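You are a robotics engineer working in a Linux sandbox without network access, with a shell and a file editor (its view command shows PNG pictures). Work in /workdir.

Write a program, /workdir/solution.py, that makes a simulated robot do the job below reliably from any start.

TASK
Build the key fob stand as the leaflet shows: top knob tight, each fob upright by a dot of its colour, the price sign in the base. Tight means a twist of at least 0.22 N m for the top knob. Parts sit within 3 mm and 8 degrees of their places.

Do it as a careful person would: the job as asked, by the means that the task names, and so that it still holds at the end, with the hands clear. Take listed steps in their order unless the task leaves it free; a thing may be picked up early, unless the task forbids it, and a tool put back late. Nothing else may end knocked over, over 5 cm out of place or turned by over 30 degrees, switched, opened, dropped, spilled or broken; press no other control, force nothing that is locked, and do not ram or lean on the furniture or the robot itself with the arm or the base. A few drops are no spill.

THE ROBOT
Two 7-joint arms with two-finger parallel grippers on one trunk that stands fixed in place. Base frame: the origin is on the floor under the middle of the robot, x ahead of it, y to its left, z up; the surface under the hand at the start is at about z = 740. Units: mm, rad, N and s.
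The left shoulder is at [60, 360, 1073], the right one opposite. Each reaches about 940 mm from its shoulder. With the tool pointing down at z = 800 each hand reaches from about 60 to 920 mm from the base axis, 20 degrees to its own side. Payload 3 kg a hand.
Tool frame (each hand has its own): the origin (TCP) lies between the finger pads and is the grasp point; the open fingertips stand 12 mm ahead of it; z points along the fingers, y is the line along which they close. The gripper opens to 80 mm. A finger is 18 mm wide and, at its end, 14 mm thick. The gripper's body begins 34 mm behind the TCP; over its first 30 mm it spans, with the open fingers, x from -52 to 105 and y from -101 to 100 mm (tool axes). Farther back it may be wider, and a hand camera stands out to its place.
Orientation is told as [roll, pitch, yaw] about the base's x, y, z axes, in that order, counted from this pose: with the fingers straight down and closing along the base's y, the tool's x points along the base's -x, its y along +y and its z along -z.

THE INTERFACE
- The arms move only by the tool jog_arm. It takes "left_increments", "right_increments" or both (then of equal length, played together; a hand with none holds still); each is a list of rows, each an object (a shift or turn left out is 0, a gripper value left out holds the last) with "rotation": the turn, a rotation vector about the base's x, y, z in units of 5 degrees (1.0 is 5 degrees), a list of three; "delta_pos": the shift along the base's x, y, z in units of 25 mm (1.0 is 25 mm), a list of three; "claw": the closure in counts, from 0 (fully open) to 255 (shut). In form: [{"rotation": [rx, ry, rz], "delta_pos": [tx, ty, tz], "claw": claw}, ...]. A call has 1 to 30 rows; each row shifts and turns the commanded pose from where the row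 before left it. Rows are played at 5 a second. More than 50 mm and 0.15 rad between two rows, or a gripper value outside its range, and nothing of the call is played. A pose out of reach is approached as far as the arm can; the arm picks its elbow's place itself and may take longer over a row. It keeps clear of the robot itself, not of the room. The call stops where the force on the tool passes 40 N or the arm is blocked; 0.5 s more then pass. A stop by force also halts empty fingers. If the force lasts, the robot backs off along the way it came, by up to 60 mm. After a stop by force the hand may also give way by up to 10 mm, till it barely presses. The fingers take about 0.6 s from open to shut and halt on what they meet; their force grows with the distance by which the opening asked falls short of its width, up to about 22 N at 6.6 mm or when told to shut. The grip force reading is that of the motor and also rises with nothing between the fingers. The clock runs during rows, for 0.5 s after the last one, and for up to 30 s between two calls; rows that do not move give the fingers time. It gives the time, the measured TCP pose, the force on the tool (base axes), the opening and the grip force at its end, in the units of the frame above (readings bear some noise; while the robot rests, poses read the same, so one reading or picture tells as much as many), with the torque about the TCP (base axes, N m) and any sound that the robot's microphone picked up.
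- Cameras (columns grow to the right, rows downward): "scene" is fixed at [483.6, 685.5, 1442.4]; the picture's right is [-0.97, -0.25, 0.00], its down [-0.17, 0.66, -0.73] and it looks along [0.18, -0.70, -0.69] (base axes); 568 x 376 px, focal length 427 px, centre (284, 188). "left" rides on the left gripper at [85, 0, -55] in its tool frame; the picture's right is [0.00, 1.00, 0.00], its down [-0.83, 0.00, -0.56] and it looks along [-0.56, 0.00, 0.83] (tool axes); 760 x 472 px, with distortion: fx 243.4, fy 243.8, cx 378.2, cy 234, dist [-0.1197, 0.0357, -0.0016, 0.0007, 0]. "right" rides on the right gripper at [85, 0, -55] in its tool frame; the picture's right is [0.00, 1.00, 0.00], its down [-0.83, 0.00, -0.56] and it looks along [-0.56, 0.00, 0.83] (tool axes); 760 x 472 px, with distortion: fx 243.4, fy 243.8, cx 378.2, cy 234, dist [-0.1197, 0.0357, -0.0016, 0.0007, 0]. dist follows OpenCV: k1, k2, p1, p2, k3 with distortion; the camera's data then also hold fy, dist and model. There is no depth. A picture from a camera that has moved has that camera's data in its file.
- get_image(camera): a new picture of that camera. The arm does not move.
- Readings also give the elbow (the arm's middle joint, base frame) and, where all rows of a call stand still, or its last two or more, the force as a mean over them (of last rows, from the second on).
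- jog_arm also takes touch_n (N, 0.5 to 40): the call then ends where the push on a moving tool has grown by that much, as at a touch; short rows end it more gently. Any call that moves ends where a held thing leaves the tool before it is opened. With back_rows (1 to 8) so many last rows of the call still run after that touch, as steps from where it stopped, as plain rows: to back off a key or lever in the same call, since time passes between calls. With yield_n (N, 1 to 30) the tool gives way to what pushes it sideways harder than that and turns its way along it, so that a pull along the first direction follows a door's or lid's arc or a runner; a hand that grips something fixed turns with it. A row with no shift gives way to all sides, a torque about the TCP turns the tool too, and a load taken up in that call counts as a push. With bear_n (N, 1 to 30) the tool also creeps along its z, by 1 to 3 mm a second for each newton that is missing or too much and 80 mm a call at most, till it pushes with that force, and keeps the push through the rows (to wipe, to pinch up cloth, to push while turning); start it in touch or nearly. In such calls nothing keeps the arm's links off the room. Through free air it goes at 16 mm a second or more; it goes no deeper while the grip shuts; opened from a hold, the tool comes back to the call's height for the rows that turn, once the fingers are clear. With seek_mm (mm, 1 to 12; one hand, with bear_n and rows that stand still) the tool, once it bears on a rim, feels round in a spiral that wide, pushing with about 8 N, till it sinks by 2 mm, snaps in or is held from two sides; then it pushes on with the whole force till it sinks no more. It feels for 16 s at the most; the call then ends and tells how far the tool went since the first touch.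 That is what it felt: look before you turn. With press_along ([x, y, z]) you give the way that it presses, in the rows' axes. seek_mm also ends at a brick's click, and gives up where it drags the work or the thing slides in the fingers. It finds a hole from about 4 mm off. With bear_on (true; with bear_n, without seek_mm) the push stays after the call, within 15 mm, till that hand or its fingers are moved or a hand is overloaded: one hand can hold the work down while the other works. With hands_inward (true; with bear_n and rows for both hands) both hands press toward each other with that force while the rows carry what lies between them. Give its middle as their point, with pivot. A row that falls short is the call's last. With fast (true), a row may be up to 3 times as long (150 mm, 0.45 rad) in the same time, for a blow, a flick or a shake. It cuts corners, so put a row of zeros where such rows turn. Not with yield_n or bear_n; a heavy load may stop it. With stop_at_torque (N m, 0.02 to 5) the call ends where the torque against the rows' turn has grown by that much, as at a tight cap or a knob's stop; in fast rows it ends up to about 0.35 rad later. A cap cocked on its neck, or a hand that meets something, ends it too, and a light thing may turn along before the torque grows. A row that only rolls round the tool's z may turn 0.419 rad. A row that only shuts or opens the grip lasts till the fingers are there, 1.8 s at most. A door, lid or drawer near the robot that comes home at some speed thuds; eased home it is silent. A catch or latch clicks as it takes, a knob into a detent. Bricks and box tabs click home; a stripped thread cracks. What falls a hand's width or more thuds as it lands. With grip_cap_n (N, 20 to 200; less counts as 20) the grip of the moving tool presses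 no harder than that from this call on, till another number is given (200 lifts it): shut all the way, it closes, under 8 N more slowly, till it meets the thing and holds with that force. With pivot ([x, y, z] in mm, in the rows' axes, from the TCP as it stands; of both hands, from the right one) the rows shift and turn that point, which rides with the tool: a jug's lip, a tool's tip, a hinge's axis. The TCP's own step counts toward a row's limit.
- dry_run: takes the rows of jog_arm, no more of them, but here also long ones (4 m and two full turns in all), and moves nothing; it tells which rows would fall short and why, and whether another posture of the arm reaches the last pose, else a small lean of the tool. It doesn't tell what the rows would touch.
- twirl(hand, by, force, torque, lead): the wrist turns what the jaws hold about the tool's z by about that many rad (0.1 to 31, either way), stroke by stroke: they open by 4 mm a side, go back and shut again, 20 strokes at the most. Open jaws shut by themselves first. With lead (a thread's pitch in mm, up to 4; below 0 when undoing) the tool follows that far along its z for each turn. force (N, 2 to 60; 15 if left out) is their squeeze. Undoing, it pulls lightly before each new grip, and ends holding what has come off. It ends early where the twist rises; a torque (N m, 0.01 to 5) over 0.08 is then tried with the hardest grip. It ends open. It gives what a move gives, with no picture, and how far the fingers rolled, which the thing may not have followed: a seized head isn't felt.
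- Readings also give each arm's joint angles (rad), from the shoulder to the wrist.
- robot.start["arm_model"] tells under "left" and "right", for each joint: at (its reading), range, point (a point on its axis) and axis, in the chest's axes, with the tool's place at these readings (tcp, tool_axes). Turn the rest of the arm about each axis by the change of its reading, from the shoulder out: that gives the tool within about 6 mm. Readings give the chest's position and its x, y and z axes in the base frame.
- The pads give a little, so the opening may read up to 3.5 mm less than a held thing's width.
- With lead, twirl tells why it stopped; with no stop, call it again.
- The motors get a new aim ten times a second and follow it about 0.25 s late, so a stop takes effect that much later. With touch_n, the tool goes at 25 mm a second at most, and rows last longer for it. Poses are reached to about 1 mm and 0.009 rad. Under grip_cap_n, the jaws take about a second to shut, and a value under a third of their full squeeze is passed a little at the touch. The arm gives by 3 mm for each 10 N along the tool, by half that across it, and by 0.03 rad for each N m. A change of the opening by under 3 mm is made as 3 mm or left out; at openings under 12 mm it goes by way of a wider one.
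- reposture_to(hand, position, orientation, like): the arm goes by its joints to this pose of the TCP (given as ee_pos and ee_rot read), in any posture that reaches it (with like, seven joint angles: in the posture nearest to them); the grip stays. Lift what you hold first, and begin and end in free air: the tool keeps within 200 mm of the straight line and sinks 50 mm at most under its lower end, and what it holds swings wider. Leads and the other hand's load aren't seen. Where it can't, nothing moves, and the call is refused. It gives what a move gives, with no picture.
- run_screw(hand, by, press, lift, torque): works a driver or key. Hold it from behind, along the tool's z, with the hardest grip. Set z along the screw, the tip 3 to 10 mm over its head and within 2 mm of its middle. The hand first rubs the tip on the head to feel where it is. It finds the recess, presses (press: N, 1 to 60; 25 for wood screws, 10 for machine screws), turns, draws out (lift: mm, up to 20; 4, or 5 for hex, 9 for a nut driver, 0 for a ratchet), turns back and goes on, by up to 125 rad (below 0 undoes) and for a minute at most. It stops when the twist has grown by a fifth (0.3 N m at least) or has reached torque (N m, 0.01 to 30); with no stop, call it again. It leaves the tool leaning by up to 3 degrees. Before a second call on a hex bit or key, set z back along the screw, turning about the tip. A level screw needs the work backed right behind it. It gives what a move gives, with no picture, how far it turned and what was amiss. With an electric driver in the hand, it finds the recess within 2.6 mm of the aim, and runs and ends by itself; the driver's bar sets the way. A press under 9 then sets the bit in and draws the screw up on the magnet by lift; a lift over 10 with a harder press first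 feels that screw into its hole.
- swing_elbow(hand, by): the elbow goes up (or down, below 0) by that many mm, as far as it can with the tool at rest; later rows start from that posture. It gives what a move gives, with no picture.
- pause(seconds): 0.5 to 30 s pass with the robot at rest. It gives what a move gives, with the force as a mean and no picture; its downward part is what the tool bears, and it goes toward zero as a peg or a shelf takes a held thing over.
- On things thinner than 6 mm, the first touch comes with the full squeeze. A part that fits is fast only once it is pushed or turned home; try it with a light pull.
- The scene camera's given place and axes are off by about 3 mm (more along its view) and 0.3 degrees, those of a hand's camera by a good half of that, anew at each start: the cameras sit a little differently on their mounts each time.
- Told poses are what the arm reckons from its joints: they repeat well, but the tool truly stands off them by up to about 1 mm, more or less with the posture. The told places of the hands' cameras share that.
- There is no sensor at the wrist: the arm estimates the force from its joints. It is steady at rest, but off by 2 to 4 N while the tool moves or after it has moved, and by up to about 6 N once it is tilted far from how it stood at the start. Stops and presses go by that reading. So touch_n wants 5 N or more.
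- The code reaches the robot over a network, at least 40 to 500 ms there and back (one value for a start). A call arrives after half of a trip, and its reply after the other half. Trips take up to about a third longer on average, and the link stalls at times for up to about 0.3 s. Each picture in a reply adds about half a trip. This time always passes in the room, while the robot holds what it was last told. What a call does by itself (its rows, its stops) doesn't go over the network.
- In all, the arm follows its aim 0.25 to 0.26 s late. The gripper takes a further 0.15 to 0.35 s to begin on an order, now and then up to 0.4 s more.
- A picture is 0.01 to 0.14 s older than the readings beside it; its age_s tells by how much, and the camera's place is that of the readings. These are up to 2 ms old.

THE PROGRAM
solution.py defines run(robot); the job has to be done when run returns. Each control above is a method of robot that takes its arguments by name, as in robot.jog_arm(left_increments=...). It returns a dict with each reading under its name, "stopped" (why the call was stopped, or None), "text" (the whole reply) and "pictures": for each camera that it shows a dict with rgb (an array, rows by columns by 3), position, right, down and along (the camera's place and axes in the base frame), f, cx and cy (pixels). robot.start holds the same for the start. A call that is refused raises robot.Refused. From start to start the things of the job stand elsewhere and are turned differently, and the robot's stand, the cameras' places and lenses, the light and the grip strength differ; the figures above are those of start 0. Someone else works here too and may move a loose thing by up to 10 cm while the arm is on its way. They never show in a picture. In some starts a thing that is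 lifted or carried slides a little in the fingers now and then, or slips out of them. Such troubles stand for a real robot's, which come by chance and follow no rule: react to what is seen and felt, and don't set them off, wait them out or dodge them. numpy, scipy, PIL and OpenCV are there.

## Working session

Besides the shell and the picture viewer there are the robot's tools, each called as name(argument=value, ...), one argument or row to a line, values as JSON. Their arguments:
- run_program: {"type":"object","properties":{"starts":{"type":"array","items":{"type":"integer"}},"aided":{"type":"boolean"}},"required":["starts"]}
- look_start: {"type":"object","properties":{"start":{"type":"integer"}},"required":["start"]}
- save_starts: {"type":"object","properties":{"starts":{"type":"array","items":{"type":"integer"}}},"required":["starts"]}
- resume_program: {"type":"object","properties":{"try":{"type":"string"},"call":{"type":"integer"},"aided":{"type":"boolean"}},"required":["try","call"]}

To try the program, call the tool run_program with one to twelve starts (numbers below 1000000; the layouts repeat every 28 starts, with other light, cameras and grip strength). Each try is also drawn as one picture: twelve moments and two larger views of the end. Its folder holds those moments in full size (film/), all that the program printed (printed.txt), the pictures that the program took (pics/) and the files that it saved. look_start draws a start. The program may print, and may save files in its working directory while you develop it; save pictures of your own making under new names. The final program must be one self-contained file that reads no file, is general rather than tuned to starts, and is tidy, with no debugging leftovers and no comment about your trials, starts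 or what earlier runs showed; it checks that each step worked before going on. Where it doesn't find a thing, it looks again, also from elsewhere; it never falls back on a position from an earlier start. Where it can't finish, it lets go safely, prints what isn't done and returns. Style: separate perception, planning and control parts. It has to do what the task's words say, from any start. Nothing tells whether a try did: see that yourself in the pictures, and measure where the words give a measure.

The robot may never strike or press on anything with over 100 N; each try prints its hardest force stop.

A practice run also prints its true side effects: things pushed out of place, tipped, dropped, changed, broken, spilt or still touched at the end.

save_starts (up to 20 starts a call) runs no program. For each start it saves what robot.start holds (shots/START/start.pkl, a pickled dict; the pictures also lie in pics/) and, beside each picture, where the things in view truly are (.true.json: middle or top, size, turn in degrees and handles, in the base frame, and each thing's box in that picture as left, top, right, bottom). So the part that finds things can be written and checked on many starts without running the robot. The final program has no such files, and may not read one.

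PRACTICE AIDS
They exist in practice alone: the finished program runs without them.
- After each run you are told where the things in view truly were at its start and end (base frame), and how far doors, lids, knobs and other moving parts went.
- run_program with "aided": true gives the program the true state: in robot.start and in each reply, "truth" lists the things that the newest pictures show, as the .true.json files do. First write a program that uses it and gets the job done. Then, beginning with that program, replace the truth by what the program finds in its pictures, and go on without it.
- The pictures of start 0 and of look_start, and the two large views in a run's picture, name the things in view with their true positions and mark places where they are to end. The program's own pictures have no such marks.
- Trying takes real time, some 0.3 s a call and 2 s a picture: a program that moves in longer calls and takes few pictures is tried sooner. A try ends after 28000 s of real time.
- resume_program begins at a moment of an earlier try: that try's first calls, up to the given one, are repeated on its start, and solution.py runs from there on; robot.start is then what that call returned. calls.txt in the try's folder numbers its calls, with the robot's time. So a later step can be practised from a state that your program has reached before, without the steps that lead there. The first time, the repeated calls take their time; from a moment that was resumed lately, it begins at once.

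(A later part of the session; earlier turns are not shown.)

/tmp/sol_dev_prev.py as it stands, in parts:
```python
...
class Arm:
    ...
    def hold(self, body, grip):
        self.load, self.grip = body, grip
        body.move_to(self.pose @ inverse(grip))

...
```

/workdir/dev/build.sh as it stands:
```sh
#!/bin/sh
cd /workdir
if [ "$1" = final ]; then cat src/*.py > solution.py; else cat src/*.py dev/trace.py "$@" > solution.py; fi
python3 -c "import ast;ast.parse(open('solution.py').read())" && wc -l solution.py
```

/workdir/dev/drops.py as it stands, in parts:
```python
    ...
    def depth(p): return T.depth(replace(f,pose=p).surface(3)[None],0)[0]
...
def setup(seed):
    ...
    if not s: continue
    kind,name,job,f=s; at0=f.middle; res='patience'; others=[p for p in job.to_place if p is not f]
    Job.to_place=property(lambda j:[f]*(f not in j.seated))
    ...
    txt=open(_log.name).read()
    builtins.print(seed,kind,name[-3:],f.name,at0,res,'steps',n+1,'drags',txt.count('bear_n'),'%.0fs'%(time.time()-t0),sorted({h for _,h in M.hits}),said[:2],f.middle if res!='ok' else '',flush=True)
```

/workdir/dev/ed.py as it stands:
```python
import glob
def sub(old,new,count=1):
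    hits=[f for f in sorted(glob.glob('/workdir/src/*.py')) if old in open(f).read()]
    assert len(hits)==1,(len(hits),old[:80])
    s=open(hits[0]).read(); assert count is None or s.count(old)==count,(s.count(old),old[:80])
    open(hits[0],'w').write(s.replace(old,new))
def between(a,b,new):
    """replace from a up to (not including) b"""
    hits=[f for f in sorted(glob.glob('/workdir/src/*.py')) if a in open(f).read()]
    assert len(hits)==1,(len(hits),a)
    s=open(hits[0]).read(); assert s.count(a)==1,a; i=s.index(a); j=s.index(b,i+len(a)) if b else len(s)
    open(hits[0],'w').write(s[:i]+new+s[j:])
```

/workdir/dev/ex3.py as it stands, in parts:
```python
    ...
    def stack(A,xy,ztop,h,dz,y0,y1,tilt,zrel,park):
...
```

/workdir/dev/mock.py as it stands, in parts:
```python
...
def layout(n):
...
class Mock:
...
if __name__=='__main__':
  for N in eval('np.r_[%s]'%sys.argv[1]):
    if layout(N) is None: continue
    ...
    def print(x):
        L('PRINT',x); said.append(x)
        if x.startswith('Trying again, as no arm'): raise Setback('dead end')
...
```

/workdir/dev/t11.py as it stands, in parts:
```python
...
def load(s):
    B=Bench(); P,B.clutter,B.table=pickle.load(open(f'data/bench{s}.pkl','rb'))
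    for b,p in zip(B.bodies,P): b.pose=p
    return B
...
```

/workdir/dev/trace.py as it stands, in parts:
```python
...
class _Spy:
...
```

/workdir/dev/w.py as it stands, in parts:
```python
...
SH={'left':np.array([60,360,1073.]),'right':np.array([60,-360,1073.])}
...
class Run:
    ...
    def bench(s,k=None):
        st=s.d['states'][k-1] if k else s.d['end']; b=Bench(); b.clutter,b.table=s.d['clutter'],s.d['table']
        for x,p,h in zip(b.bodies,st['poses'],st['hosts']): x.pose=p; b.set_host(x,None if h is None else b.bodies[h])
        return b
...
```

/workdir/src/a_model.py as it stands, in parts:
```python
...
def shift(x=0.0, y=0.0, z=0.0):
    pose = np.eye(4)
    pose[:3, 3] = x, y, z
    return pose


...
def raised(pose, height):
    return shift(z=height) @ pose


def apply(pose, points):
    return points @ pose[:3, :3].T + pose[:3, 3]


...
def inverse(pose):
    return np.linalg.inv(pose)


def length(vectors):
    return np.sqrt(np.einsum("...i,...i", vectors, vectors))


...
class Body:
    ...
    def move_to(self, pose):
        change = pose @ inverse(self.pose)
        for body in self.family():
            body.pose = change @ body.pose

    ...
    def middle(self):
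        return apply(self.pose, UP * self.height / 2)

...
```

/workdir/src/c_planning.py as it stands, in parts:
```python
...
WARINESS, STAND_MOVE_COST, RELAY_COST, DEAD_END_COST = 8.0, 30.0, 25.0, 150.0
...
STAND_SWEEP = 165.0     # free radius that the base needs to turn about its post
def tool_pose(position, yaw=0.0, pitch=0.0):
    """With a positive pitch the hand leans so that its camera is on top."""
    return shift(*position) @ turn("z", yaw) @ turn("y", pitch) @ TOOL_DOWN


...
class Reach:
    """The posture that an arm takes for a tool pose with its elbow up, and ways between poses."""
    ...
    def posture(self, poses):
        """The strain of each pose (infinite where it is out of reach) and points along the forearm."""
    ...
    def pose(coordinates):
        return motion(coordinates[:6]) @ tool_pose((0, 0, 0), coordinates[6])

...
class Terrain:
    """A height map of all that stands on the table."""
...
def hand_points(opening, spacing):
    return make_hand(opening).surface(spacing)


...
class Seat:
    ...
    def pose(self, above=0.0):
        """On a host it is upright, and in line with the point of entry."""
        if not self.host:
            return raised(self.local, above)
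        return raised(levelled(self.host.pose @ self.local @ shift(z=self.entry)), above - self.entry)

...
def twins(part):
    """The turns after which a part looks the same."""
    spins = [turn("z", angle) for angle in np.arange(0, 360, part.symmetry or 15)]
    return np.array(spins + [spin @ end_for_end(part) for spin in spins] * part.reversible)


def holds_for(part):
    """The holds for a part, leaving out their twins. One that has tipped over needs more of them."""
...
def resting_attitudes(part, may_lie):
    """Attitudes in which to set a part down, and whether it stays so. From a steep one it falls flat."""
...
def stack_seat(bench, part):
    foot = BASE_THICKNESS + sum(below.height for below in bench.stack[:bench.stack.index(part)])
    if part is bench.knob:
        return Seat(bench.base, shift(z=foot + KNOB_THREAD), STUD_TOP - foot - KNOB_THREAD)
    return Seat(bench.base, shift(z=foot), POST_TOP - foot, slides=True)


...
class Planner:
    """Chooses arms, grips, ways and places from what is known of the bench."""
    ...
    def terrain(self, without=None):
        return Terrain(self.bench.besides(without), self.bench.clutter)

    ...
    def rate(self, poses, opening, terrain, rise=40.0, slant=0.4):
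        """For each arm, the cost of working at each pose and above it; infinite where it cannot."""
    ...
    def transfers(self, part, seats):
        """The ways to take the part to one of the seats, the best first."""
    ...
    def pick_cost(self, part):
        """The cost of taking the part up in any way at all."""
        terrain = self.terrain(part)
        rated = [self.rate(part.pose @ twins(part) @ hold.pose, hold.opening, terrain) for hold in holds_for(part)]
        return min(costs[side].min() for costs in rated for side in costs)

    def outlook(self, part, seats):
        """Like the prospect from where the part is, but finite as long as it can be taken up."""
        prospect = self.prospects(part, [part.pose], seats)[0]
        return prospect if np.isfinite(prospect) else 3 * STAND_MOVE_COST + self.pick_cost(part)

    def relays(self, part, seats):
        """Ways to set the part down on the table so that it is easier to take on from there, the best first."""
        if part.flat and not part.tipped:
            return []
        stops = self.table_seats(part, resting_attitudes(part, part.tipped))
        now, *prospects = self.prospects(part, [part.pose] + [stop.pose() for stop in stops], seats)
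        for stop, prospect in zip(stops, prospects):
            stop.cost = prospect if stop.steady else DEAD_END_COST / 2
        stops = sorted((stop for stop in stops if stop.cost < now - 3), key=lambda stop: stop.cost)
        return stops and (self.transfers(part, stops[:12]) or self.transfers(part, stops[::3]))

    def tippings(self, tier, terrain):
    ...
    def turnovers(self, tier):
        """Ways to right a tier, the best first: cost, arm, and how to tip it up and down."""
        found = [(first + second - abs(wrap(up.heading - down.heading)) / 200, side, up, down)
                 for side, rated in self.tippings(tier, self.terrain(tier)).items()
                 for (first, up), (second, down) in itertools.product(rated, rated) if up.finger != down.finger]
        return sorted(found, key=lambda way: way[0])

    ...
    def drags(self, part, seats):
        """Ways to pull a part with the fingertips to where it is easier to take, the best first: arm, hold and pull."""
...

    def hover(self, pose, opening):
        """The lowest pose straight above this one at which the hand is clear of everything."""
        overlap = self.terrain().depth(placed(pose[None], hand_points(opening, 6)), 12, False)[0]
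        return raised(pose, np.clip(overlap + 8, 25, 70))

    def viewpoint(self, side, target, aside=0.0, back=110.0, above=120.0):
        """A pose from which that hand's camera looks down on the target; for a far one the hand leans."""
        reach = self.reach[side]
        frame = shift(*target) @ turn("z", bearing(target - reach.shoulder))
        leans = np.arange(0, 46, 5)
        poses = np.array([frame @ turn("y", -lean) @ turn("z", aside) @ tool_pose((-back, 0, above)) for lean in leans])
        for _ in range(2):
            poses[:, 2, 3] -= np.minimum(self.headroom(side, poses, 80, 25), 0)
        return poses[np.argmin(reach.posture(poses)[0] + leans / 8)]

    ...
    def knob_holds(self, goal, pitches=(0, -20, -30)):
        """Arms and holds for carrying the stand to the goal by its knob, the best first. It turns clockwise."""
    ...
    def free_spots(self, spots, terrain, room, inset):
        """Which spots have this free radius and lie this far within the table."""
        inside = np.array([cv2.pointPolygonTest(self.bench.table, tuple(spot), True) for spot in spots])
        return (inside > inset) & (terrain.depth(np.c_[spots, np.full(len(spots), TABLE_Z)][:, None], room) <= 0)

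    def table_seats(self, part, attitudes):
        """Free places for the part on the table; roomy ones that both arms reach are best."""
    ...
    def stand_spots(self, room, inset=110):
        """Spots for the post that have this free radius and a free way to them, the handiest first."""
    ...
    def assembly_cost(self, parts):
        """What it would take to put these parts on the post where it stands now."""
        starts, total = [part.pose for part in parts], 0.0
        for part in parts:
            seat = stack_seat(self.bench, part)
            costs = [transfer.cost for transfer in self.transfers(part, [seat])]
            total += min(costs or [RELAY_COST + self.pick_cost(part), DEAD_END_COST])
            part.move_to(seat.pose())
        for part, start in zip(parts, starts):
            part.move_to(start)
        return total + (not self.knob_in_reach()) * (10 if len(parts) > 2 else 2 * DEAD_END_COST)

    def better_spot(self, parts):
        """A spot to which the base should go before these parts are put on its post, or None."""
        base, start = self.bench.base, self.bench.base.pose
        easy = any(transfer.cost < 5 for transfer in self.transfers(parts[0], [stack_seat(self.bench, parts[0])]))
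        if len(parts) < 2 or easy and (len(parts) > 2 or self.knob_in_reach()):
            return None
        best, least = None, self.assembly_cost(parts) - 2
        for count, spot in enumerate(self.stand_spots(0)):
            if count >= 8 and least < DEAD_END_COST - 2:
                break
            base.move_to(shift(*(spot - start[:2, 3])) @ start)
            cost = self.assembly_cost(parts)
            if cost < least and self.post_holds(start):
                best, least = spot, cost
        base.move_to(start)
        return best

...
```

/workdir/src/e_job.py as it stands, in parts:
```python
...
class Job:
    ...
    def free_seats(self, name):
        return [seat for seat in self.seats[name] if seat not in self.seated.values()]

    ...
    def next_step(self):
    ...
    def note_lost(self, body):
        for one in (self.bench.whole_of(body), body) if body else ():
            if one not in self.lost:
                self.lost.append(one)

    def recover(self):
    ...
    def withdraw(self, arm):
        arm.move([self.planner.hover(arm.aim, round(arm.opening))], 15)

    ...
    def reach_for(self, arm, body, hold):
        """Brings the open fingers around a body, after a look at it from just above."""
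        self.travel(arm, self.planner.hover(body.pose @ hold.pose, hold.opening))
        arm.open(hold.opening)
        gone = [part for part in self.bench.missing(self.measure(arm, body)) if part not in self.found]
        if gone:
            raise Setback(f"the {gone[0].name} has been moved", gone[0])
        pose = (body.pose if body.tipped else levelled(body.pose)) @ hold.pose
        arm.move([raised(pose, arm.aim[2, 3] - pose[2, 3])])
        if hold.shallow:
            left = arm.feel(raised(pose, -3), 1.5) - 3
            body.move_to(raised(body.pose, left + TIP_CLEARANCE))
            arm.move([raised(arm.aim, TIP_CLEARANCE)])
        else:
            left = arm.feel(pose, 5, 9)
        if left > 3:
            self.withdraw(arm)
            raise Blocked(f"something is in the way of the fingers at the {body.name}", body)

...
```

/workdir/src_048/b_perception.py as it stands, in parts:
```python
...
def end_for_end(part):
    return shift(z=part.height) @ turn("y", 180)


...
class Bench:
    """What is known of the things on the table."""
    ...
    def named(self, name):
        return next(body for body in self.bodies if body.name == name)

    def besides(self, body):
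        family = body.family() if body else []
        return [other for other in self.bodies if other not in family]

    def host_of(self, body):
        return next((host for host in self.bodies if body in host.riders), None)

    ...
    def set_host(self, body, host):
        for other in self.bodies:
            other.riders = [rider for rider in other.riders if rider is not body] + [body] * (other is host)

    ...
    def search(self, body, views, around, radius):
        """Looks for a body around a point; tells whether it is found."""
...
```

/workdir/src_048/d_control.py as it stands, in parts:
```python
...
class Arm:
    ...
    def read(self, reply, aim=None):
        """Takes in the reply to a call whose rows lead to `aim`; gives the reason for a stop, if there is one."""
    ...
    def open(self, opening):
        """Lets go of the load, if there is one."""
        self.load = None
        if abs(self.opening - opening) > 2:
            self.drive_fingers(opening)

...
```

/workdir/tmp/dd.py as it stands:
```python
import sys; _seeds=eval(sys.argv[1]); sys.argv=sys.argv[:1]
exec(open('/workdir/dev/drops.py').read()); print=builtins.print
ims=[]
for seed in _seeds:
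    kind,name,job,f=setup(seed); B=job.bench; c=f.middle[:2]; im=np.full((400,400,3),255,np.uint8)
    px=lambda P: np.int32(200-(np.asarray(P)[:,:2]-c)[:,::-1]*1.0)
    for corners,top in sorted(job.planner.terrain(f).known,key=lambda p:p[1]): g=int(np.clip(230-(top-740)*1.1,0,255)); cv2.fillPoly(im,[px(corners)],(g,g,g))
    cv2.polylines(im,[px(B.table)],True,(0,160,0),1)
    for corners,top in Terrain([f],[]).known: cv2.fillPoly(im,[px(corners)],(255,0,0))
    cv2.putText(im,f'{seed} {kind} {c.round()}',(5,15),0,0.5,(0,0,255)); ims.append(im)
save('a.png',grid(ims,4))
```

```bash
cd /workdir && sed -i 's/sorted({h for _,h in M.hits})/sorted(set(M.hits))[:4]/' dev/drops.py && (timeout 575 python3 dev/drops.py '[2,71]' - > tmp/dA.txt 2>&1 & timeout 575 python3 dev/drops.py '[91,92]' - > tmp/dB.txt 2>&1; wait); cat tmp/dA.txt tmp/dB.txt; for n in 91 92; do grep -E "jog|choose -> T" runs/drop$n/log.txt | sed -E 's/ +/ /g; s/F \[.*w/w/; s/q \[.*\]//' | head -14 | cut -c1-170; done; python3 tmp/dd.py '[90,102,91,92]'
```

```text
2 lean 135 red fob [ 430.8 -179.3  751.4] ok steps 2 drags 1 48s [(4, 'green fob')] [] 
71 tier 138 red fob [663.3 -35.4 803.4] ok steps 2 drags 0 23s [(12, 'red fob')] [] 
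91 rack 132 red fob [ 725.8 -191.8  757.6] ok steps 2 drags 0 19s [(4, 'blue fob'), (11, 'blue fob')] [] 
92 lean 117 blue fob [ 623.2 -381.8  755.5] ok steps 2 drags 1 26s [(8, 'blue fob'), (26, 'green fob')] [] 
 2 3 jog l 14 [ 390. 540. 1080.] [0. 0. 0.] w 80.0  
 4 3 = choose -> T(right red fob c18.5 pick[ 721.9 -192.7 769.5 0. 30. 12.6] place[ 790.7 -96.1 755.4 0. 30. -100. ] drop0)H([-11.9 0. 30. ] z[ 0.9 0. -0.5] w28+14 shallo
 5 6 jog r 15 [ 721.9 -192.7 811. ] [ 0. 30. 12.6] w 80.0  
 6 6 jog r 1 [ 721.9 -192.7 811. ] [ 0. 30. 12.6] w 42.03921568627451  
 7 12 jog r 30 {'touch_n': 6.0} [ 721.9 -192.7 768.7] [ 0. 30. 12.6] w's line ['rack'] 
 8 12 jog r 1 [ 721.9 -192.7 770.7] [ 0. 30. 12.6] w 42.03921568627451  
 9 12 jog r 3 {'touch_n': 6.0} [ 721.9 -192.7 768.6] [ 0. 30. 12.6] w's line ['rack'] 
 10 13 jog r 1 [ 721.9 -192.7 769.1] [ 0. 30. 12.6] w 42.03921568627451  
 11 13 jog r 1 [ 721.9 -192.7 769.1] [ 0. 30. 12.6] w 59.90592859802433  
 12 14 jog r 4 [ 721.9 -192.7 775.1] [ 0. 30. 12.6] w 59.90592859802433  
 13 18 jog r 23 [790.7 -96.1 770.4] [ 0. 30. -100.] w 59.90592859802433  
 14 20 jog r 12 {'touch_n': 6.0} [790.7 -96.1 754.6] [ 0. 30. -100.] w's line ['table'] 
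 15 21 jog r 1 [790.7 -96.1 756.6] [ 0. 30. -100.] w 59.90592859802433  
 16 21 jog r 3 {'touch_n': 6.0} [790.7 -96.1 754.5] [ -0. 30. -100.] w's line ['table'] 
 2 3 jog l 14 [ 390. 540. 1080.] [0. 0. 0.] w 80.0  
 4 6 jog r 16 [ 624.9 -396.3 796.8] [ 0. 0. 30.] w 80.0  
 5 6 jog r 1 [ 624.9 -396.3 796.8] [ 0. 0. 30.] w 0.0  
 6 10 jog r 19 {'touch_n': 6.0} [ 624.9 -396.3 772.5] [ 0. 0. 30.] w's line ['blue fob'] 
 7 10 jog r 1 [ 624.9 -396.3 774.5] [ 0. 0. 30.] w 0.0  
 8 10 jog r 4 {'touch_n': 6.0} [ 624.9 -396.3 772.4] [ 0. 0. 30.] w's line ['blue fob'] 
 9 10 jog r 1 [ 624.9 -396.3 772.9] [ 0. 0. 30.] w 0.0  
 10 13 jog r 11 {'bear_n': 10, 'press_along': [0, 0, -1]} [ 590.3 -376.3 772.9] [ 0. 0. 30.] w 0.0  
 11 14 jog r 5 [ 590.3 -376.3 797.9] [ 0. 0. 30.] w 0.0  
 13 17 jog r 16 [ 558.6 -361.7 1009. ] [ 0. 0. -0.2] w 0.0  
 14 17 jog r 1 [ 558.6 -361.7 1009. ] [ 0. 0. -0.2] w 80.0  
 16 20 jog r 16 [ 573.5 -387.7 910. ] [ 0. 0. 59.8] w 80.0  
 18 24 jog r 17 [ 558.6 -361.7 1009. ] [ 0. 0. -0.2] w 80.0  
 20 27 jog r 17 [ 573.5 -387.7 904. ] [ 0. 0. 59.8] w 80.0  
```

View /workdir/tmp/a.png

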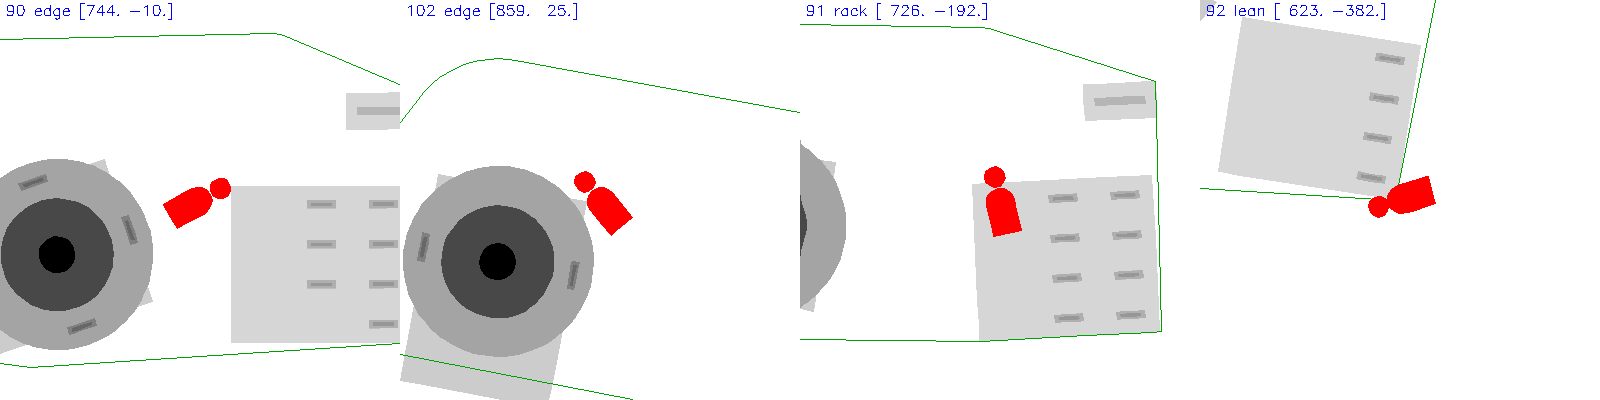

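```bash
cd /workdir && cat > tmp/e1.py <<'E'
exec(open('/workdir/dev/ed.py').read())
between('    def hover(self, pose, opening):','    def viewpoint(','''    def hover(self, pose, *openings):
        """The lowest pose straight above this one at which the hand is clear of everything."""
        hand = np.vstack([hand_points(round(opening), 6) for opening in openings])
        return raised(pose, np.clip(self.terrain().depth(apply(pose, hand), 12, False) + 8, 25, 70))

''')
sub('self.planner.hover(arm.aim, round(arm.opening))','self.planner.hover(arm.aim, arm.opening)')
sub('self.planner.hover(body.pose @ hold.pose, hold.opening))','self.planner.hover(body.pose @ hold.pose, hold.opening, arm.opening))')
E
python3 tmp/e1.py; cat > tmp/d2.py <<'E'
import sys; _seeds=eval(sys.argv[1]); sys.argv=sys.argv[:1]
exec(open('/workdir/dev/drops.py').read()); print=builtins.print
for seed in _seeds:
    kind,name,job,f=setup(seed); B=job.bench; P=job.planner; s0=B.base.pose; seats=job.free_seats(f.name)
    print(seed,name,s0[:2,3],P.pick_cost(f),P.outlook(f,seats),len(P.stand_spots(STAND_SWEEP)))
    for s in P.stand_spots(0,60):
        g=shift(*(s-s0[:2,3]))@s0; n=len(P.knob_holds(g)); B.base.move_to(g); print('  ',s.round(),n,'%.0f'%P.outlook(f,seats),end=';'); B.base.move_to(s0)
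    B.base.move_to(shift(-200,400)@s0); print('\nwithout stand',P.pick_cost(f),P.outlook(f,seats))
E
python3 tmp/d2.py '[90]' > tmp/dA.txt & python3 tmp/d2.py '[102]' > tmp/dB.txt; wait; cat tmp/dA.txt tmp/dB.txt
```

```text
90 048_start130 [689.6 133. ] 2.8176223071999607 92.81762230719995 10
   [650. 103.] 5 94;   [690. 133.] 5 93;   [640. 153.] 5 93;   [680. 183.] 5 93;   [740. 123.] 5 94;   [650. 223.] 5 92;   [730. 173.] 4 92;   [710. 223.] 3 92;   [780. 153.] 3 93;   [660. 273.] 4 92;   [760. 213.] 3 92;   [710. 273.] 3 92;   [660. 323.] 3 92;   [760. 263.] 3 92;   [710. 323.] 3 92;   [810. 193.] 3 92;   [810. 243.] 3 92;   [670. 373.] 3 92;   [760. 313.] 3 92;   [720. 373.] 3 92;   [810. 293.] 3 92;   [680. 423.] 3 92;   [770. 363.] 3 92;   [730. 423.] 3 92;
without stand 2.2583165168762207 92.25831651687622
102 047_start117 [797.5 126.4] inf inf 0
   [757. 146.] 3 inf;   [767. 196.] 3 inf;   [807. 166.] 3 inf;   [777. 246.] 3 inf;   [817. 216.] 3 inf;   [857. 186.] 2 inf;
without stand inf inf
```

```bash
cd /workdir && cat > tmp/d2.py <<'E'
import sys; sys.argv=sys.argv[:1]
exec(open('/workdir/dev/drops.py').read()); print=builtins.print
kind,name,job,f=setup(90); B=job.bench; P=job.planner; seats=job.free_seats(f.name)
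st=P.table_seats(f,resting_attitudes(f,True)); print({tuple(s.local[:2,3].round(-2)) for s in st}, [s.local[:2,3] for s in P.table_seats(f,[(np.eye(4),True)])])
def show_holds():
    T=P.terrain(f)
    for h in holds_for(f):
        c=P.rate(f.pose@twins(f)@h.pose,h.opening,T)
        for s in c:
            if np.isfinite(c[s]).any() and h.room==14: print(s,h.width,ang((f.pose@twins(f)@h.pose)[c[s].argmin()]),c[s].min().round(1),end='; ')
show_holds(); print(len(P.transfers(f,st)),len(P.relays(f,seats)))
kind,name,job,f=setup(102); B=job.bench; P=job.planner; print(B.host_of(f)); B.base.move_to(shift(0,500)@B.base.pose); show_holds()
for h in holds_for(f):
    for q in f.pose@twins(f)@h.pose:
        if q[2,2]<-0.4 and h.shallow and h.room==14 and h.pose[2,3]>20: print(h.width,ang(q),[P.reach[s].posture(q[None])[0].round(1).item() for s in SH],end='; ')
E
python3 tmp/d2.py
```

```text
{(np.float64(600.0), np.float64(300.0)), (np.float64(800.0), np.float64(100.0)), (np.float64(800.0), np.float64(0.0)), (np.float64(700.0), np.float64(400.0)), (np.float64(700.0), np.float64(300.0)), (np.float64(900.0), np.float64(100.0)), (np.float64(900.0), np.float64(-0.0)), (np.float64(900.0), np.float64(-100.0)), (np.float64(800.0), np.float64(-100.0)), (np.float64(700.0), np.float64(0.0)), (np.float64(700.0), np.float64(500.0)), (np.float64(600.0), np.float64(500.0)), (np.float64(600.0), np.float64(400.0))} [array([860.,   0.]), array([770.,  10.]), array([840., -50.]), array([650., 380.]), array([860.,  50.]), array([810.,  40.]), array([860., 100.]), array([660., 430.])]
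right 28 [-30 120] 3.9; right 28 [-30 120] 3.5; right 28 [-15 120] 3.7; right 28 [-15 120] 2.8; 16 0
None
28 [50 40] [inf, inf]; 28 [-45  40] [inf, 4.3]; 28 [-30  40] [inf, inf]; 28 [-15  40] [inf, inf]; 28 [ 0 40] [inf, inf]; 28 [15 40] [inf, inf]; 28 [30 40] [inf, inf]; 28 [45 40] [inf, inf]; 28 [60 40] [inf, inf]; 28 [ -60 -140] [inf, inf]; 28 [ -45 -140] [inf, inf]; 28 [ -30 -140] [inf, inf]; 28 [ -15 -140] [inf, inf]; 28 [   0 -140] [inf, inf]; 28 [  15 -140] [inf, inf]; 28 [  30 -140] [inf, inf]; 28 [  45 -140] [inf, inf]; 68 [-45 -50] [2.0, inf]; 68 [-30 -50] [inf, inf]; 68 [-15 -50] [inf, inf]; 68 [  0 -50] [inf, inf]; 68 [ 15 -50] [inf, inf]; 68 [ 30 -50] [inf, inf]; 68 [ 45 -50] [inf, inf]; 68 [-45 -50] [2.0, inf]; 68 [-30 -50] [inf, inf]; 68 [-15 -50] [inf, inf]; 68 [  0 -50] [inf, inf]; 68 [ 15 -50] [inf, inf]; 68 [ 30 -50] [inf, inf]; 68 [ 45 -50] [inf, inf]; 
```

```bash
cd /workdir && cat > tmp/e1.py <<'E'
exec(open('/workdir/dev/ed.py').read())
sub('''        return stops and (self.transfers(part, stops[:12]) or self.transfers(part, stops[::3]))
''','''        batches = filter(None, (stops[:12], stops[12::3], stops[13::3], stops[14::3]))
        return next(filter(None, (self.transfers(part, batch) for batch in batches)), [])
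''')
E
python3 tmp/e1.py; (timeout 575 python3 dev/drops.py '[90,91,2]+list(range(120,150))' - table,edge,lean > tmp/dA.txt 2>&1 & timeout 575 python3 dev/drops.py 150 180 table,edge,lean > tmp/dB.txt 2>&1; wait); cat tmp/dA.txt tmp/dB.txt | grep -c " ok "; cat tmp/dA.txt tmp/dB.txt | grep -v " ok .*\[\] \[\]" | cut -c1-200
```

```text
34
122 lean 136 green fob [ 796.7 -149.9  750.8] DEAD steps 2 drags 0 37s [] ['no arm can take the green fob '] [872.1  -0.7 754. ]
123 table 104 green fob [ 786.4 -225.8  743.6] ok steps 2 drags 0 23s [(11, 'rack')] [] 
152 lean 131 red fob [ 473.  -198.4  750.8] ok steps 2 drags 0 18s [(9, 'table')] [] 
153 table 131 sign [ 642.7 -191.8  743.6] ok steps 3 drags 0 38s [(13, 'load:rack')] [] 
169 edge 137 red fob [687.4  69.4 743.6] DEAD steps 3 drags 0 74s [] ['no arm can take the red fob to'] [802.1  19.3 754. ]
```

```bash
cd /workdir && (timeout 575 python3 dev/drops.py '[90,91]' - > tmp/dA.txt 2>&1 & timeout 575 python3 dev/drops.py '[92,71]' - > tmp/dB.txt 2>&1; wait); cat tmp/dA.txt tmp/dB.txt | cut -c1-200
```

```text
90 edge 130 blue fob [744.   -9.6 743.6] ok steps 2 drags 0 24s [] [] 
91 rack 132 red fob [ 725.8 -191.8  757.6] ok steps 2 drags 0 24s [(12, 'blue fob')] [] 
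92 lean 117 blue fob [ 623.2 -381.8  755.5] ok steps 2 drags 1 32s [(8, 'blue fob')] [] 
71 tier 138 red fob [663.3 -35.4 803.4] ok steps 2 drags 0 24s [(12, 'red fob')] [] 
```

```bash
cd /workdir && cat > tmp/d3.py <<'E'
import sys; old=sys.argv[1]=='old'; __name__='x'
exec(open('/workdir/dev/mock.py').read()); print=builtins.print
if old: exec(open('/workdir/src_048/c_planning.py').read())
rng=np.random.default_rng(1); t0=time.time()
for n in (1,5,12,14,17,21,24,26):
    B=layout(n); P=Planner(B,SH)
    for part in B.stack[:4]:
        start=part.pose; k=0
        for _ in range(60 if 'tier' in part.name else 0):
            d=np.array([rng.uniform(30,100),rng.uniform(-70,70)]); flip=rng.random()<.4
            if not P.free_spots((start[:2,3]+d)[None],Terrain(B.besides(part),[]),part.radius+15,-1e9)[0]: continue
            part.move_to(shift(*d)@start@(end_for_end(part) if flip else np.eye(4)))
            if (not P.turnovers(part)) if flip else not np.isfinite(P.pick_cost(part)):
                D=P.drags(part,[stack_seat(B,part)]); k+=1
                print(n,part.name[0],int(flip),part.middle[:2].round(),len(D),[(s[0],(part.pose@h.pose)[:3,3].round(),p.round()) for s,h,p in D[:1]])
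            if k>=2: break
        part.move_to(stack_seat(B,part).pose()); B.set_host(part,B.base)
print(time.time()-t0)
E
(timeout 570 python3 tmp/d3.py old > tmp/dA.txt 2>&1 & timeout 570 python3 tmp/d3.py new > tmp/dB.txt 2>&1; wait); paste -d'|' tmp/dA.txt <(cut -d']' -f2- tmp/dB.txt) | sed -E 's/array//g; s/[()]//g; s/ +/ /g; s/\.//g' | cut -c1-150
```

```text
1 l 1 [800 346] 24 ['l', [800, 346, 782], [-19, -23]]| 24 ['l', [800, 346, 783], [-60, 0]]
1 l 1 [814 330] 24 ['l', [814, 330, 782], [-30, 0]]| 24 ['l', [814, 330, 783], [-38, -14]]
1 s 1 [ 816 -130] 0 []| 0 []
1 s 1 [812 -94] 6 ['r', [812, -94, 785], [-52, -30]]| 0 []
5 l 0 [988 150] 21 ['l', [903, 150, 771], [-100, 0]]| 21 ['l', [903, 150, 771], [-100, 0]]
5 l 0 [998 147] 17 ['l', [914, 162, 771], [-108, 19]]| 17 ['l', [914, 162, 771], [-108, 19]]
5 s 1 [ 932 -250] 0 []| 0 []
5 s 1 [ 977 -292] 0 []| 0 []
12 l 1 [797 107] 60 ['l', [797, 107, 785], [-55, 95]]| 60 ['l', [797, 107, 785], [-55, 95]]
12 l 1 [796 159] 30 ['l', [796, 159, 785], [-35, 61]]| 33 ['l', [796, 159, 785], [-52, 30]]
12 s 1 [ 762 -359] 3 ['r', [ 762, -359, 785], [-35, 20]]| 3 ['r', [ 762, -359, 785], [-35, 20]]
12 s 1 [ 781 -315] 3 ['r', [ 781, -315, 785], [-56, -21]]| 3 ['r', [ 781, -315, 785], [-56, -21]]
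14 l 1 [785 558] 30 ['l', [785, 558, 782], [-69, 58]]| 30 ['l', [785, 558, 782], [-69, 58]]
14 l 1 [742 592] 36 ['l', [742, 592, 782], [-19, 23]]| 36 ['l', [742, 592, 782], [-66, 24]]
14 s 1 [857 143] 0 []| 0 []
14 s 1 [865 209] 0 []| 0 []
17 l 1 [856 281] 27 ['l', [856, 281, 785], [-85, 31]]| 27 ['l', [856, 281, 785], [-85, 31]]
17 l 1 [867 222] 6 ['l', [867, 222, 785], [-128, 23]]| 0 []
17 s 0 [ 936 -215] 11 ['r', [ 893, -199, 771], [-66, 24]]| 11 ['r', [ 893, -199, 771], [-66, 24]]
17 s 1 [ 892 -145] 0 []| 0 []
21 l 0 [967 189] 30 ['l', [884, 203, 771], [-108, 19]]| 27 ['l', [884, 203, 771], [-108, 19]]
21 l 0 [945 168] 30 ['l', [860, 168, 771], [-100, 0]]| 27 ['l', [865, 197, 771], [-94, 34]]
21 s 0 [ 955 -227] 0 []| 0 []
21 s 0 [ 948 -256] 0 []| 0 []
24 l 1 [829 461] 12 ['l', [829, 461, 785], [-94, -34]]| 12 ['l', [829, 461, 785], [-85, -31]]
24 l 1 [869 428] 12 ['l', [869, 428, 785], [-130, 0]]| 12 ['l', [869, 428, 785], [-140, 0]]
24 s 0 [939 25] 0 []| 0 []
24 s 0 [969 73] 0 []| 0 []
26 l 1 [970 159] 0 []| 0 []
26 l 1 [920 78] 0 []| 0 []
26 s 1 [ 878 -384] 3 ['r', [ 878, -384, 785], [-87, 50]]| 3 ['r', [ 878, -384, 785], [-87, 50]]
26 s 1 [ 882 -336] 3 ['r', [ 882, -336, 785], [-98, -17]]| 3 ['r', [ 882, -336, 785], [-98, -17]]
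11007265377044678|10783692741394043
```

```bash
cd /workdir && cat > tmp/a1.py <<'E'
exec(open('/workdir/dev/w.py').read())
import re
for f in sorted(glob.glob('runs/0[2-4]*_start*/log.txt')):
    L=open(f).read().split('\n'); name=f.split('/')[1]
    if not any('> survey' in l for l in L[:3]): continue
    for i,l in enumerate(L):
        m=re.search(r'PRINT Trying again, as the (.*) (is not where it was|has been moved)',l)
        if m and 'fob' not in m[1]:
            s=next((x for x in L[i:] if f'search {m[1]}' in x and 'True' in x),None)
            try: p0=Run(name).bench(9).named(m[1]).middle[:2]
            except Exception: continue
            if s: p=np.array(re.search(r'True \[(.*?)\]',s)[1].split(),float)[:2]; print(name,m[1],p0.round(),'->',p.round(),'moved %.0f'%length(p-p0),'r %.0f -> %.0f'%(length(p0),length(p)),'sh %.0f'%min(length(p-x[:2]) for x in SH.values()))
            break
E
python3 tmp/a1.py
```

```text
020_start29 knob [565.  21.] -> [491.  64.] moved 86 r 566 -> 495 sh 523
020_start47 holder [ 685. -377.] -> [ 683. -391.] moved 14 r 782 -> 787 sh 624
021_start53 long sleeve [481. 492.] -> [467. 418.] moved 76 r 688 -> 626 sh 411
021_start62 base [787.  79.] -> [672.  96.] moved 116 r 791 -> 679 sh 667
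021_start66 base [888.  58.] -> [893. 127.] moved 69 r 890 -> 902 sh 865
022_start61 long sleeve [807. 309.] -> [854. 264.] moved 66 r 864 -> 894 sh 800
022_start62 knob [555. 469.] -> [610. 471.] moved 55 r 727 -> 770 sh 561
028_start68 holder [ 672. -418.] -> [ 671. -428.] moved 10 r 792 -> 796 sh 615
028_start69 orange sleeve [565.   3.] -> [561.  61.] moved 58 r 565 -> 565 sh 584
028_start73 small tier [ 834. -181.] -> [ 898. -235.] moved 83 r 854 -> 928 sh 847
028_start79 knob [666. 371.] -> [667. 372.] moved 1 r 763 -> 764 sh 607
031_start80 short sleeve [624. 300.] -> [704. 344.] moved 91 r 692 -> 783 sh 644
031_start84 orange sleeve [686. 356.] -> [682. 285.] moved 71 r 773 -> 739 sh 626
031_start87 orange sleeve [548. 163.] -> [548. 163.] moved 0 r 572 -> 572 sh 526
031_start89 large tier [906. 129.] -> [969. 172.] moved 77 r 915 -> 984 sh 928
031_start90 knob [553. 468.] -> [553. 469.] moved 2 r 724 -> 726 sh 505
031_start91 orange sleeve [432. 384.] -> [484. 340.] moved 68 r 578 -> 592 sh 425
041_start100 small tier [816.  64.] -> [893.  32.] moved 84 r 818 -> 893 sh 895
041_start92 holder [ 805. -308.] -> [ 804. -318.] moved 10 r 862 -> 865 sh 745
041_start95 long sleeve [542. 195.] -> [592. 250.] moved 75 r 576 -> 643 sh 544
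044_start105 short sleeve [639.  -5.] -> [614. -54.] moved 55 r 639 -> 616 sh 632
044_start107 short sleeve [630. 304.] -> [615. 365.] moved 63 r 700 -> 715 sh 555
044_start109 knob [588. 544.] -> [503. 527.] moved 87 r 801 -> 728 sh 473
044_start110 short sleeve [ 626. -117.] -> [643. -55.] moved 65 r 637 -> 645 sh 658
047_start121 orange sleeve [614. 239.] -> [643. 153.] moved 91 r 659 -> 661 sh 619
048_start128 small tier [815.  62.] -> [889.  52.] moved 74 r 818 -> 891 sh 884
048_start130 small tier [854. -79.] -> [910. -72.] moved 56 r 858 -> 912 sh 897
048_start133 base [ 820. -103.] -> [799. 196.] moved 300 r 827 -> 823 sh 757
048_start136 orange sleeve [612. 227.] -> [593. 275.] moved 52 r 653 -> 654 sh 540
```

```bash
cd /workdir && cat > dev/moved.py <<'E'
"""moved.py LAYOUTS: a stack part is moved by 50-100 mm just before its pick; can the planner still get it?"""
import sys; _l=eval('np.r_[%s]'%sys.argv[1]); sys.argv=sys.argv[:1]
exec(open('/workdir/dev/drops.py').read())
ALL=[d.split('/')[-2] for d in sorted(glob.glob('/workdir/runs/0[234]*/states.pkl'))[::-1]]
def restore(R,st):
    global M
    M=Mock(0,0,0); job=Job(_Spy(M)); b=job.bench; b.clutter,b.table=R.d['clutter'],R.d['table']
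    for x,p,h in zip(b.bodies,st['poses'],st['hosts']): x.pose=p; b.set_host(x,None if h is None else b.bodies[h])
    for j,x in enumerate(b.bodies):
        if x in b.parts and j not in st['todo']: job.seated[x]=job.seats[x.name][0]
    return job
for N in _l:
    R=next(r for r in (Run(n) for n in ALL if int(n.split('start')[1])%28==N) if len(r.d['states'])>60 and len(r.d['states'][9]['todo'])>17)
    rng=np.random.default_rng(N); tot=easy=0; out=[]
    for q in range(6):
        B0=Bench(); i=B0.bodies.index(B0.stack[q]); k=next(k for k,s in enumerate(R.d['states']) if any(a[2]==i for a in s['arms'].values()))-1; cnt=0
        for _ in range(80):
            job=restore(R,R.d['states'][k]); B=job.bench; P=job.planner; part=B.stack[q]
            a=rng.uniform(0,2*np.pi); d=rng.uniform(50,100)*np.array([np.cos(a),np.sin(a)]); xy=part.middle[:2]+d
            front=apply(inverse(B.rack.pose),np.r_[xy,0])[0]+78+57
            if not P.free_spots(xy[None],Terrain(B.besides(part),[]),part.radius+10,-1e9)[0] or not P.free_spots(xy[None],P.terrain(part),part.radius-10,-1e9)[0] or front<part.radius+10: continue
            part.move_to(shift(*d)@part.pose); cnt+=1; tot+=1
            if P.transfers(part,job.seats[part.name]): easy+=1
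            else:
                _log=open(f'/workdir/runs_mock/moved{N}.txt','w'); res='patience'
                for n in range(7):
                    try: job.recover(); job.next_step()
                    except Setback as e:
                        job.note_lost(e.lost)
                        if 'no arm' in str(e): res='DEAD'; break
                    if part in job.seated: res='ok'; break
                if res!='ok': out.append((part.name,xy.round().tolist(),res,n)); pickle.dump((R.dir.split('/')[-1],k,q,d),open(f'/workdir/tmp/dead_{N}_{len(out)}.pkl','wb'))
            if cnt>=6: break
    builtins.print(N,tot,easy,out,flush=True)
E
(python3 dev/moved.py 0:28:2 > tmp/dA.txt 2>&1 & python3 dev/moved.py 1:28:2 > tmp/dB.txt 2>&1; wait); cat tmp/dA.txt tmp/dB.txt | cut -c1-250
```

```text
Traceback (most recent call last):
  File "/workdir/dev/moved.py", line 2, in <module>
    import sys; _l=eval('np.r_[%s]'%sys.argv[1]); sys.argv=sys.argv[:1]
                   ~~~~^^^^^^^^^^^^^^^^^^^^^^^^^
  File "<string>", line 1, in <module>
NameError: name 'np' is not defined
Traceback (most recent call last):
  File "/workdir/dev/moved.py", line 2, in <module>
    import sys; _l=eval('np.r_[%s]'%sys.argv[1]); sys.argv=sys.argv[:1]
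                   ~~~~^^^^^^^^^^^^^^^^^^^^^^^^^
  File "<string>", line 1, in <module>
NameError: name 'np' is not defined
```

```bash
cd /workdir && sed -i 's/^import sys; _l/import sys, numpy as np; _l/' dev/moved.py; (python3 dev/moved.py 0:28:2 > tmp/dA.txt 2>&1 & python3 dev/moved.py 1:28:2 > tmp/dB.txt 2>&1; wait); cat tmp/dA.txt tmp/dB.txt | cut -c1-250
```

```text
Still running in the background as job /tmp/bash_jobs.1000/3fb4bdba8f0f (pid 5291).
```

```bash
cd /workdir && sleep 300; cat tmp/dA.txt tmp/dB.txt | cut -c1-250
```

```text
0 36 36 []
2 36 36 []
4 36 30 []
6 36 28 [('long sleeve', [918.0, 67.0], 'DEAD', 0), ('long sleeve', [959.0, 199.0], 'DEAD', 0), ('long sleeve', [976.0, 132.0], 'DEAD', 0), ('long sleeve', [967.0, 102.0], 'DEAD', 0), ('small tier', [927.0, -54.0], 'DEAD', 0)]
8 36 32 []
10 36 36 []
12 36 36 []
14 36 36 []
16 36 32 [('small tier', [901.0, -45.0], 'DEAD', 0)]
18 36 30 [('small tier', [954.0, -132.0], 'DEAD', 0), ('small tier', [946.0, -88.0], 'DEAD', 0), ('small tier', [937.0, -11.0], 'DEAD', 0), ('small tier', [942.0, -42.0], 'DEAD', 0), ('small tier', [916.0, -15.0], 'DEAD', 0)]
20 33 33 []
22 36 36 []
24 34 30 [('small tier', [967.0, 21.0], 'DEAD', 0)]
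26 36 33 []
1 36 36 []
3 36 36 []
5 36 33 [('large tier', [1002.0, 138.0], 'DEAD', 1)]
7 36 32 [('small tier', [933.0, -26.0], 'DEAD', 0)]
9 36 34 [('long sleeve', [932.0, 22.0], 'DEAD', 0), ('long sleeve', [911.0, 61.0], 'DEAD', 0)]
11 36 36 []
13 36 33 []
15 36 30 [('small tier', [990.0, -135.0], 'DEAD', 1), ('small tier', [982.0, -146.0], 'DEAD', 1), ('small tier', [983.0, -173.0], 'DEAD', 1)]
17 36 36 []
19 36 36 []
21 36 33 [('orange sleeve', [903.0, -54.0], 'DEAD', 1), ('orange sleeve', [937.0, 23.0], 'DEAD', 1)]
23 36 36 []
25 36 35 []
27 36 36 []
```

```bash
cd /workdir && cat > tmp/e1.py <<'E'
exec(open('/workdir/dev/ed.py').read())
sub('''            costs = [transfer.cost for transfer in self.transfers(part, [seat])]
            total += min(costs or [RELAY_COST + self.pick_cost(part), DEAD_END_COST])
''','''            cost = min([one.cost for one in self.transfers(part, [seat])] or [RELAY_COST + self.pick_cost(part)])
            total += cost if cost < np.inf else 3 * RELAY_COST if self.drags(part, [seat]) else DEAD_END_COST
''')
sub('enumerate(self.stand_spots(0)):','enumerate(self.stand_spots(0) + self.stand_spots(0, 60) * (least >= DEAD_END_COST - 2)):')
E
cp -r src /tmp/src_before; python3 tmp/e1.py; cat > dev/dead.py <<'E'
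import sys; _par=int(sys.argv[1]); sys.argv=['x','0:0']
exec(open('/workdir/dev/moved.py').read())
for f in sorted(glob.glob('/workdir/tmp/dead_*.pkl'))[_par::2]:
    name,k,q,d=pickle.load(open(f,'rb')); R=Run(name); job=restore(R,R.d['states'][k]); B=job.bench; part=B.stack[q]; part.move_to(shift(*d)@part.pose); xy=part.middle[:2]; t0=time.time()
    _log=open(f'/workdir/runs_mock/dead{_par}.txt','w'); res='patience'; b0=B.base.pose[:2,3]
    for n in range(7):
        try: job.recover(); job.next_step()
        except Setback as e:
            job.note_lost(e.lost)
            if 'no arm' in str(e): res='DEAD'; break
        if part in job.seated: res='ok'; break
    b1=B.base.pose[:2,3]; extra=''
    if res!='ok': ns=len(job.planner.stand_spots(0,60)); B.base.move_to(shift(0,2000)@B.base.pose); extra=(ns,'alone',job.planner.pick_cost(part),len(job.planner.drags(part,job.seats[part.name])))
    builtins.print(f[18:-4],part.name,xy.round(),res,n,b0.round(),b1.round(),'%.0fs'%(time.time()-t0),extra,flush=True)
E
sed -i 's/ \* (least >= DEAD_END_COST - 2)/ * bool(least >= DEAD_END_COST - 2)/' src/c_planning.py
(timeout 570 python3 dev/dead.py 0 > tmp/dA.txt 2>&1 & timeout 570 python3 dev/dead.py 1 > tmp/dB.txt 2>&1; wait); cat tmp/dA.txt tmp/dB.txt | cut -c1-250
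```

```text
15_1 small tier [ 990. -135.] DEAD 1 [719. 109.] [739.  59.] 292s (13, 'alone', np.float64(inf), 0)
15_3 small tier [ 983. -173.] DEAD 1 [719. 109.] [739.  59.] 275s (13, 'alone', np.float64(inf), 0)
15_2 small tier [ 982. -146.] DEAD 1 [719. 109.] [739.  59.] 266s (13, 'alone', np.float64(inf), 0)
16_1 small tier [901. -45.] DEAD 0 [754. 228.] [754. 228.] 180s (24, 'alone', np.float64(inf), 0)
```

```bash
cd /workdir && cat > tmp/e1.py <<'E'
exec(open('/workdir/dev/ed.py').read())
sub('''            cost = min([one.cost for one in self.transfers(part, [seat])] or [RELAY_COST + self.pick_cost(part)])
            total += cost if cost < np.inf else 3 * RELAY_COST if self.drags(part, [seat]) else DEAD_END_COST
''','''            costs = [transfer.cost for transfer in self.transfers(part, [seat])]
            total += min(costs or [RELAY_COST + self.pick_cost(part), DEAD_END_COST])
''')
E
python3 tmp/e1.py; (timeout 570 python3 dev/dead.py 0 > tmp/dA.txt 2>&1 & timeout 570 python3 dev/dead.py 1 > tmp/dB.txt 2>&1; wait); cat tmp/dA.txt tmp/dB.txt | sort | cut -c1-250
```

```text
15_1 small tier [ 990. -135.] DEAD 1 [719. 109.] [739.  59.] 68s (13, 'alone', np.float64(inf), 0)
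15_2 small tier [ 982. -146.] DEAD 1 [719. 109.] [739.  59.] 68s (13, 'alone', np.float64(inf), 0)
15_3 small tier [ 983. -173.] DEAD 1 [719. 109.] [739.  59.] 62s (13, 'alone', np.float64(inf), 0)
16_1 small tier [901. -45.] DEAD 0 [754. 228.] [754. 228.] 62s (24, 'alone', np.float64(inf), 0)
18_1 small tier [ 954. -132.] DEAD 0 [739.  55.] [739.  55.] 46s (22, 'alone', np.float64(inf), 0)
18_2 small tier [946. -88.] DEAD 0 [739.  55.] [739.  55.] 44s (22, 'alone', np.float64(inf), 0)
18_3 small tier [937. -11.] DEAD 0 [739.  55.] [739.  55.] 50s (20, 'alone', np.float64(inf), 0)
18_4 small tier [942. -42.] DEAD 0 [739.  55.] [739.  55.] 47s (21, 'alone', np.float64(inf), 0)
18_5 small tier [916. -15.] DEAD 0 [739.  55.] [739.  55.] 51s (20, 'alone', np.float64(inf), 16)
21_1 orange sleeve [903. -54.] DEAD 1 [773. 190.] [763. 150.] 54s (24, 'alone', np.float64(inf), 0)
21_2 orange sleeve [937.  23.] DEAD 1 [773. 190.] [763. 150.] 53s (24, 'alone', np.float64(inf), 0)
24_1 small tier [967.  21.] DEAD 0 [776. 270.] [776. 270.] 31s (12, 'alone', np.float64(inf), 0)
5_1 large tier [1002.  138.] ok 2 [786. -35.] [726.  15.] 99s 
6_1 long sleeve [918.  67.] DEAD 0 [757.  68.] [757.  68.] 53s (22, 'alone', np.float64(inf), 0)
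6_2 long sleeve [959. 199.] DEAD 0 [757.  68.] [757.  68.] 52s (24, 'alone', np.float64(inf), 0)
6_3 long sleeve [976. 132.] DEAD 0 [757.  68.] [757.  68.] 54s (24, 'alone', np.float64(inf), 0)
6_4 long sleeve [967. 102.] DEAD 0 [757.  68.] [757.  68.] 53s (24, 'alone', np.float64(inf), 0)
6_5 small tier [927. -54.] DEAD 0 [756.  69.] [756.  69.] 55s (24, 'alone', np.float64(inf), 7)
9_1 long sleeve [932.  22.] DEAD 0 [755. -62.] [755. -62.] 18s (8, 'alone', np.float64(inf), 0)
```

```bash
cd /workdir && cat > tmp/a1.py <<'E'
exec(open('/workdir/dev/w.py').read())
r=Reach(SH['left']); D=np.arange(700,1100,5)
for p in (0,30,38,45,52,60,65):
    out=[]
    for yaw in (180,165,150,135):
        P=np.array([tool_pose((60+d,360,780),yaw,p) for d in D]); s,l=r.posture(P); ok=np.isfinite(s)
        out.append((D[ok].min(),D[ok].max(),l[ok][-1][:,2].min().round()) if ok.any() else None)
    print(p,[tuple(map(int,o)) if o else None for o in out])
E
python3 tmp/a1.py
```

```text
0 [(700, 795, 987), (700, 795, 987), None, None]
30 [(700, 875, 915), (700, 700, 924), (700, 725, 945), (700, 825, 945)]
38 [(700, 885, 889), (700, 775, 901), (700, 815, 925), (700, 860, 928)]
45 [(700, 890, 864), (700, 825, 879), (700, 865, 907), (700, 865, 917)]
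52 [(700, 890, 838), (700, 865, 832), (700, 885, 891), (700, 870, 906)]
60 [(700, 885, 807), (700, 890, 829), (700, 885, 884), (700, 870, 884)]
65 [(700, 880, 788), (700, 885, 811), (700, 885, 867), (700, 870, 867)]
```

```bash
cd /workdir && cp /tmp/src_before/* src/ && python3 dev/lint.py | grep -v "ARITY\|foreign" && dev/build.sh && rm -rf runs/drop* && cp -r src src_051 && (timeout 560 python3 dev/mock.py 5,21 > tmp/mockA.txt 2>&1 & timeout 560 python3 dev/mock.py 6,18 0.1 > tmp/mockB.txt 2>&1; wait); cat tmp/mockA.txt tmp/mockB.txt | cut -c1-250
```

```text
undefined set()
long []
2466 solution.py
5 159s slips 0 relays 0 stand 8 hits [] []
21 190s slips 0 relays 0 stand 6 hits [] []
6 200s slips 1 relays 1 stand 5 hits [] []
18 155s slips 1 relays 0 stand 4 hits [] []
```

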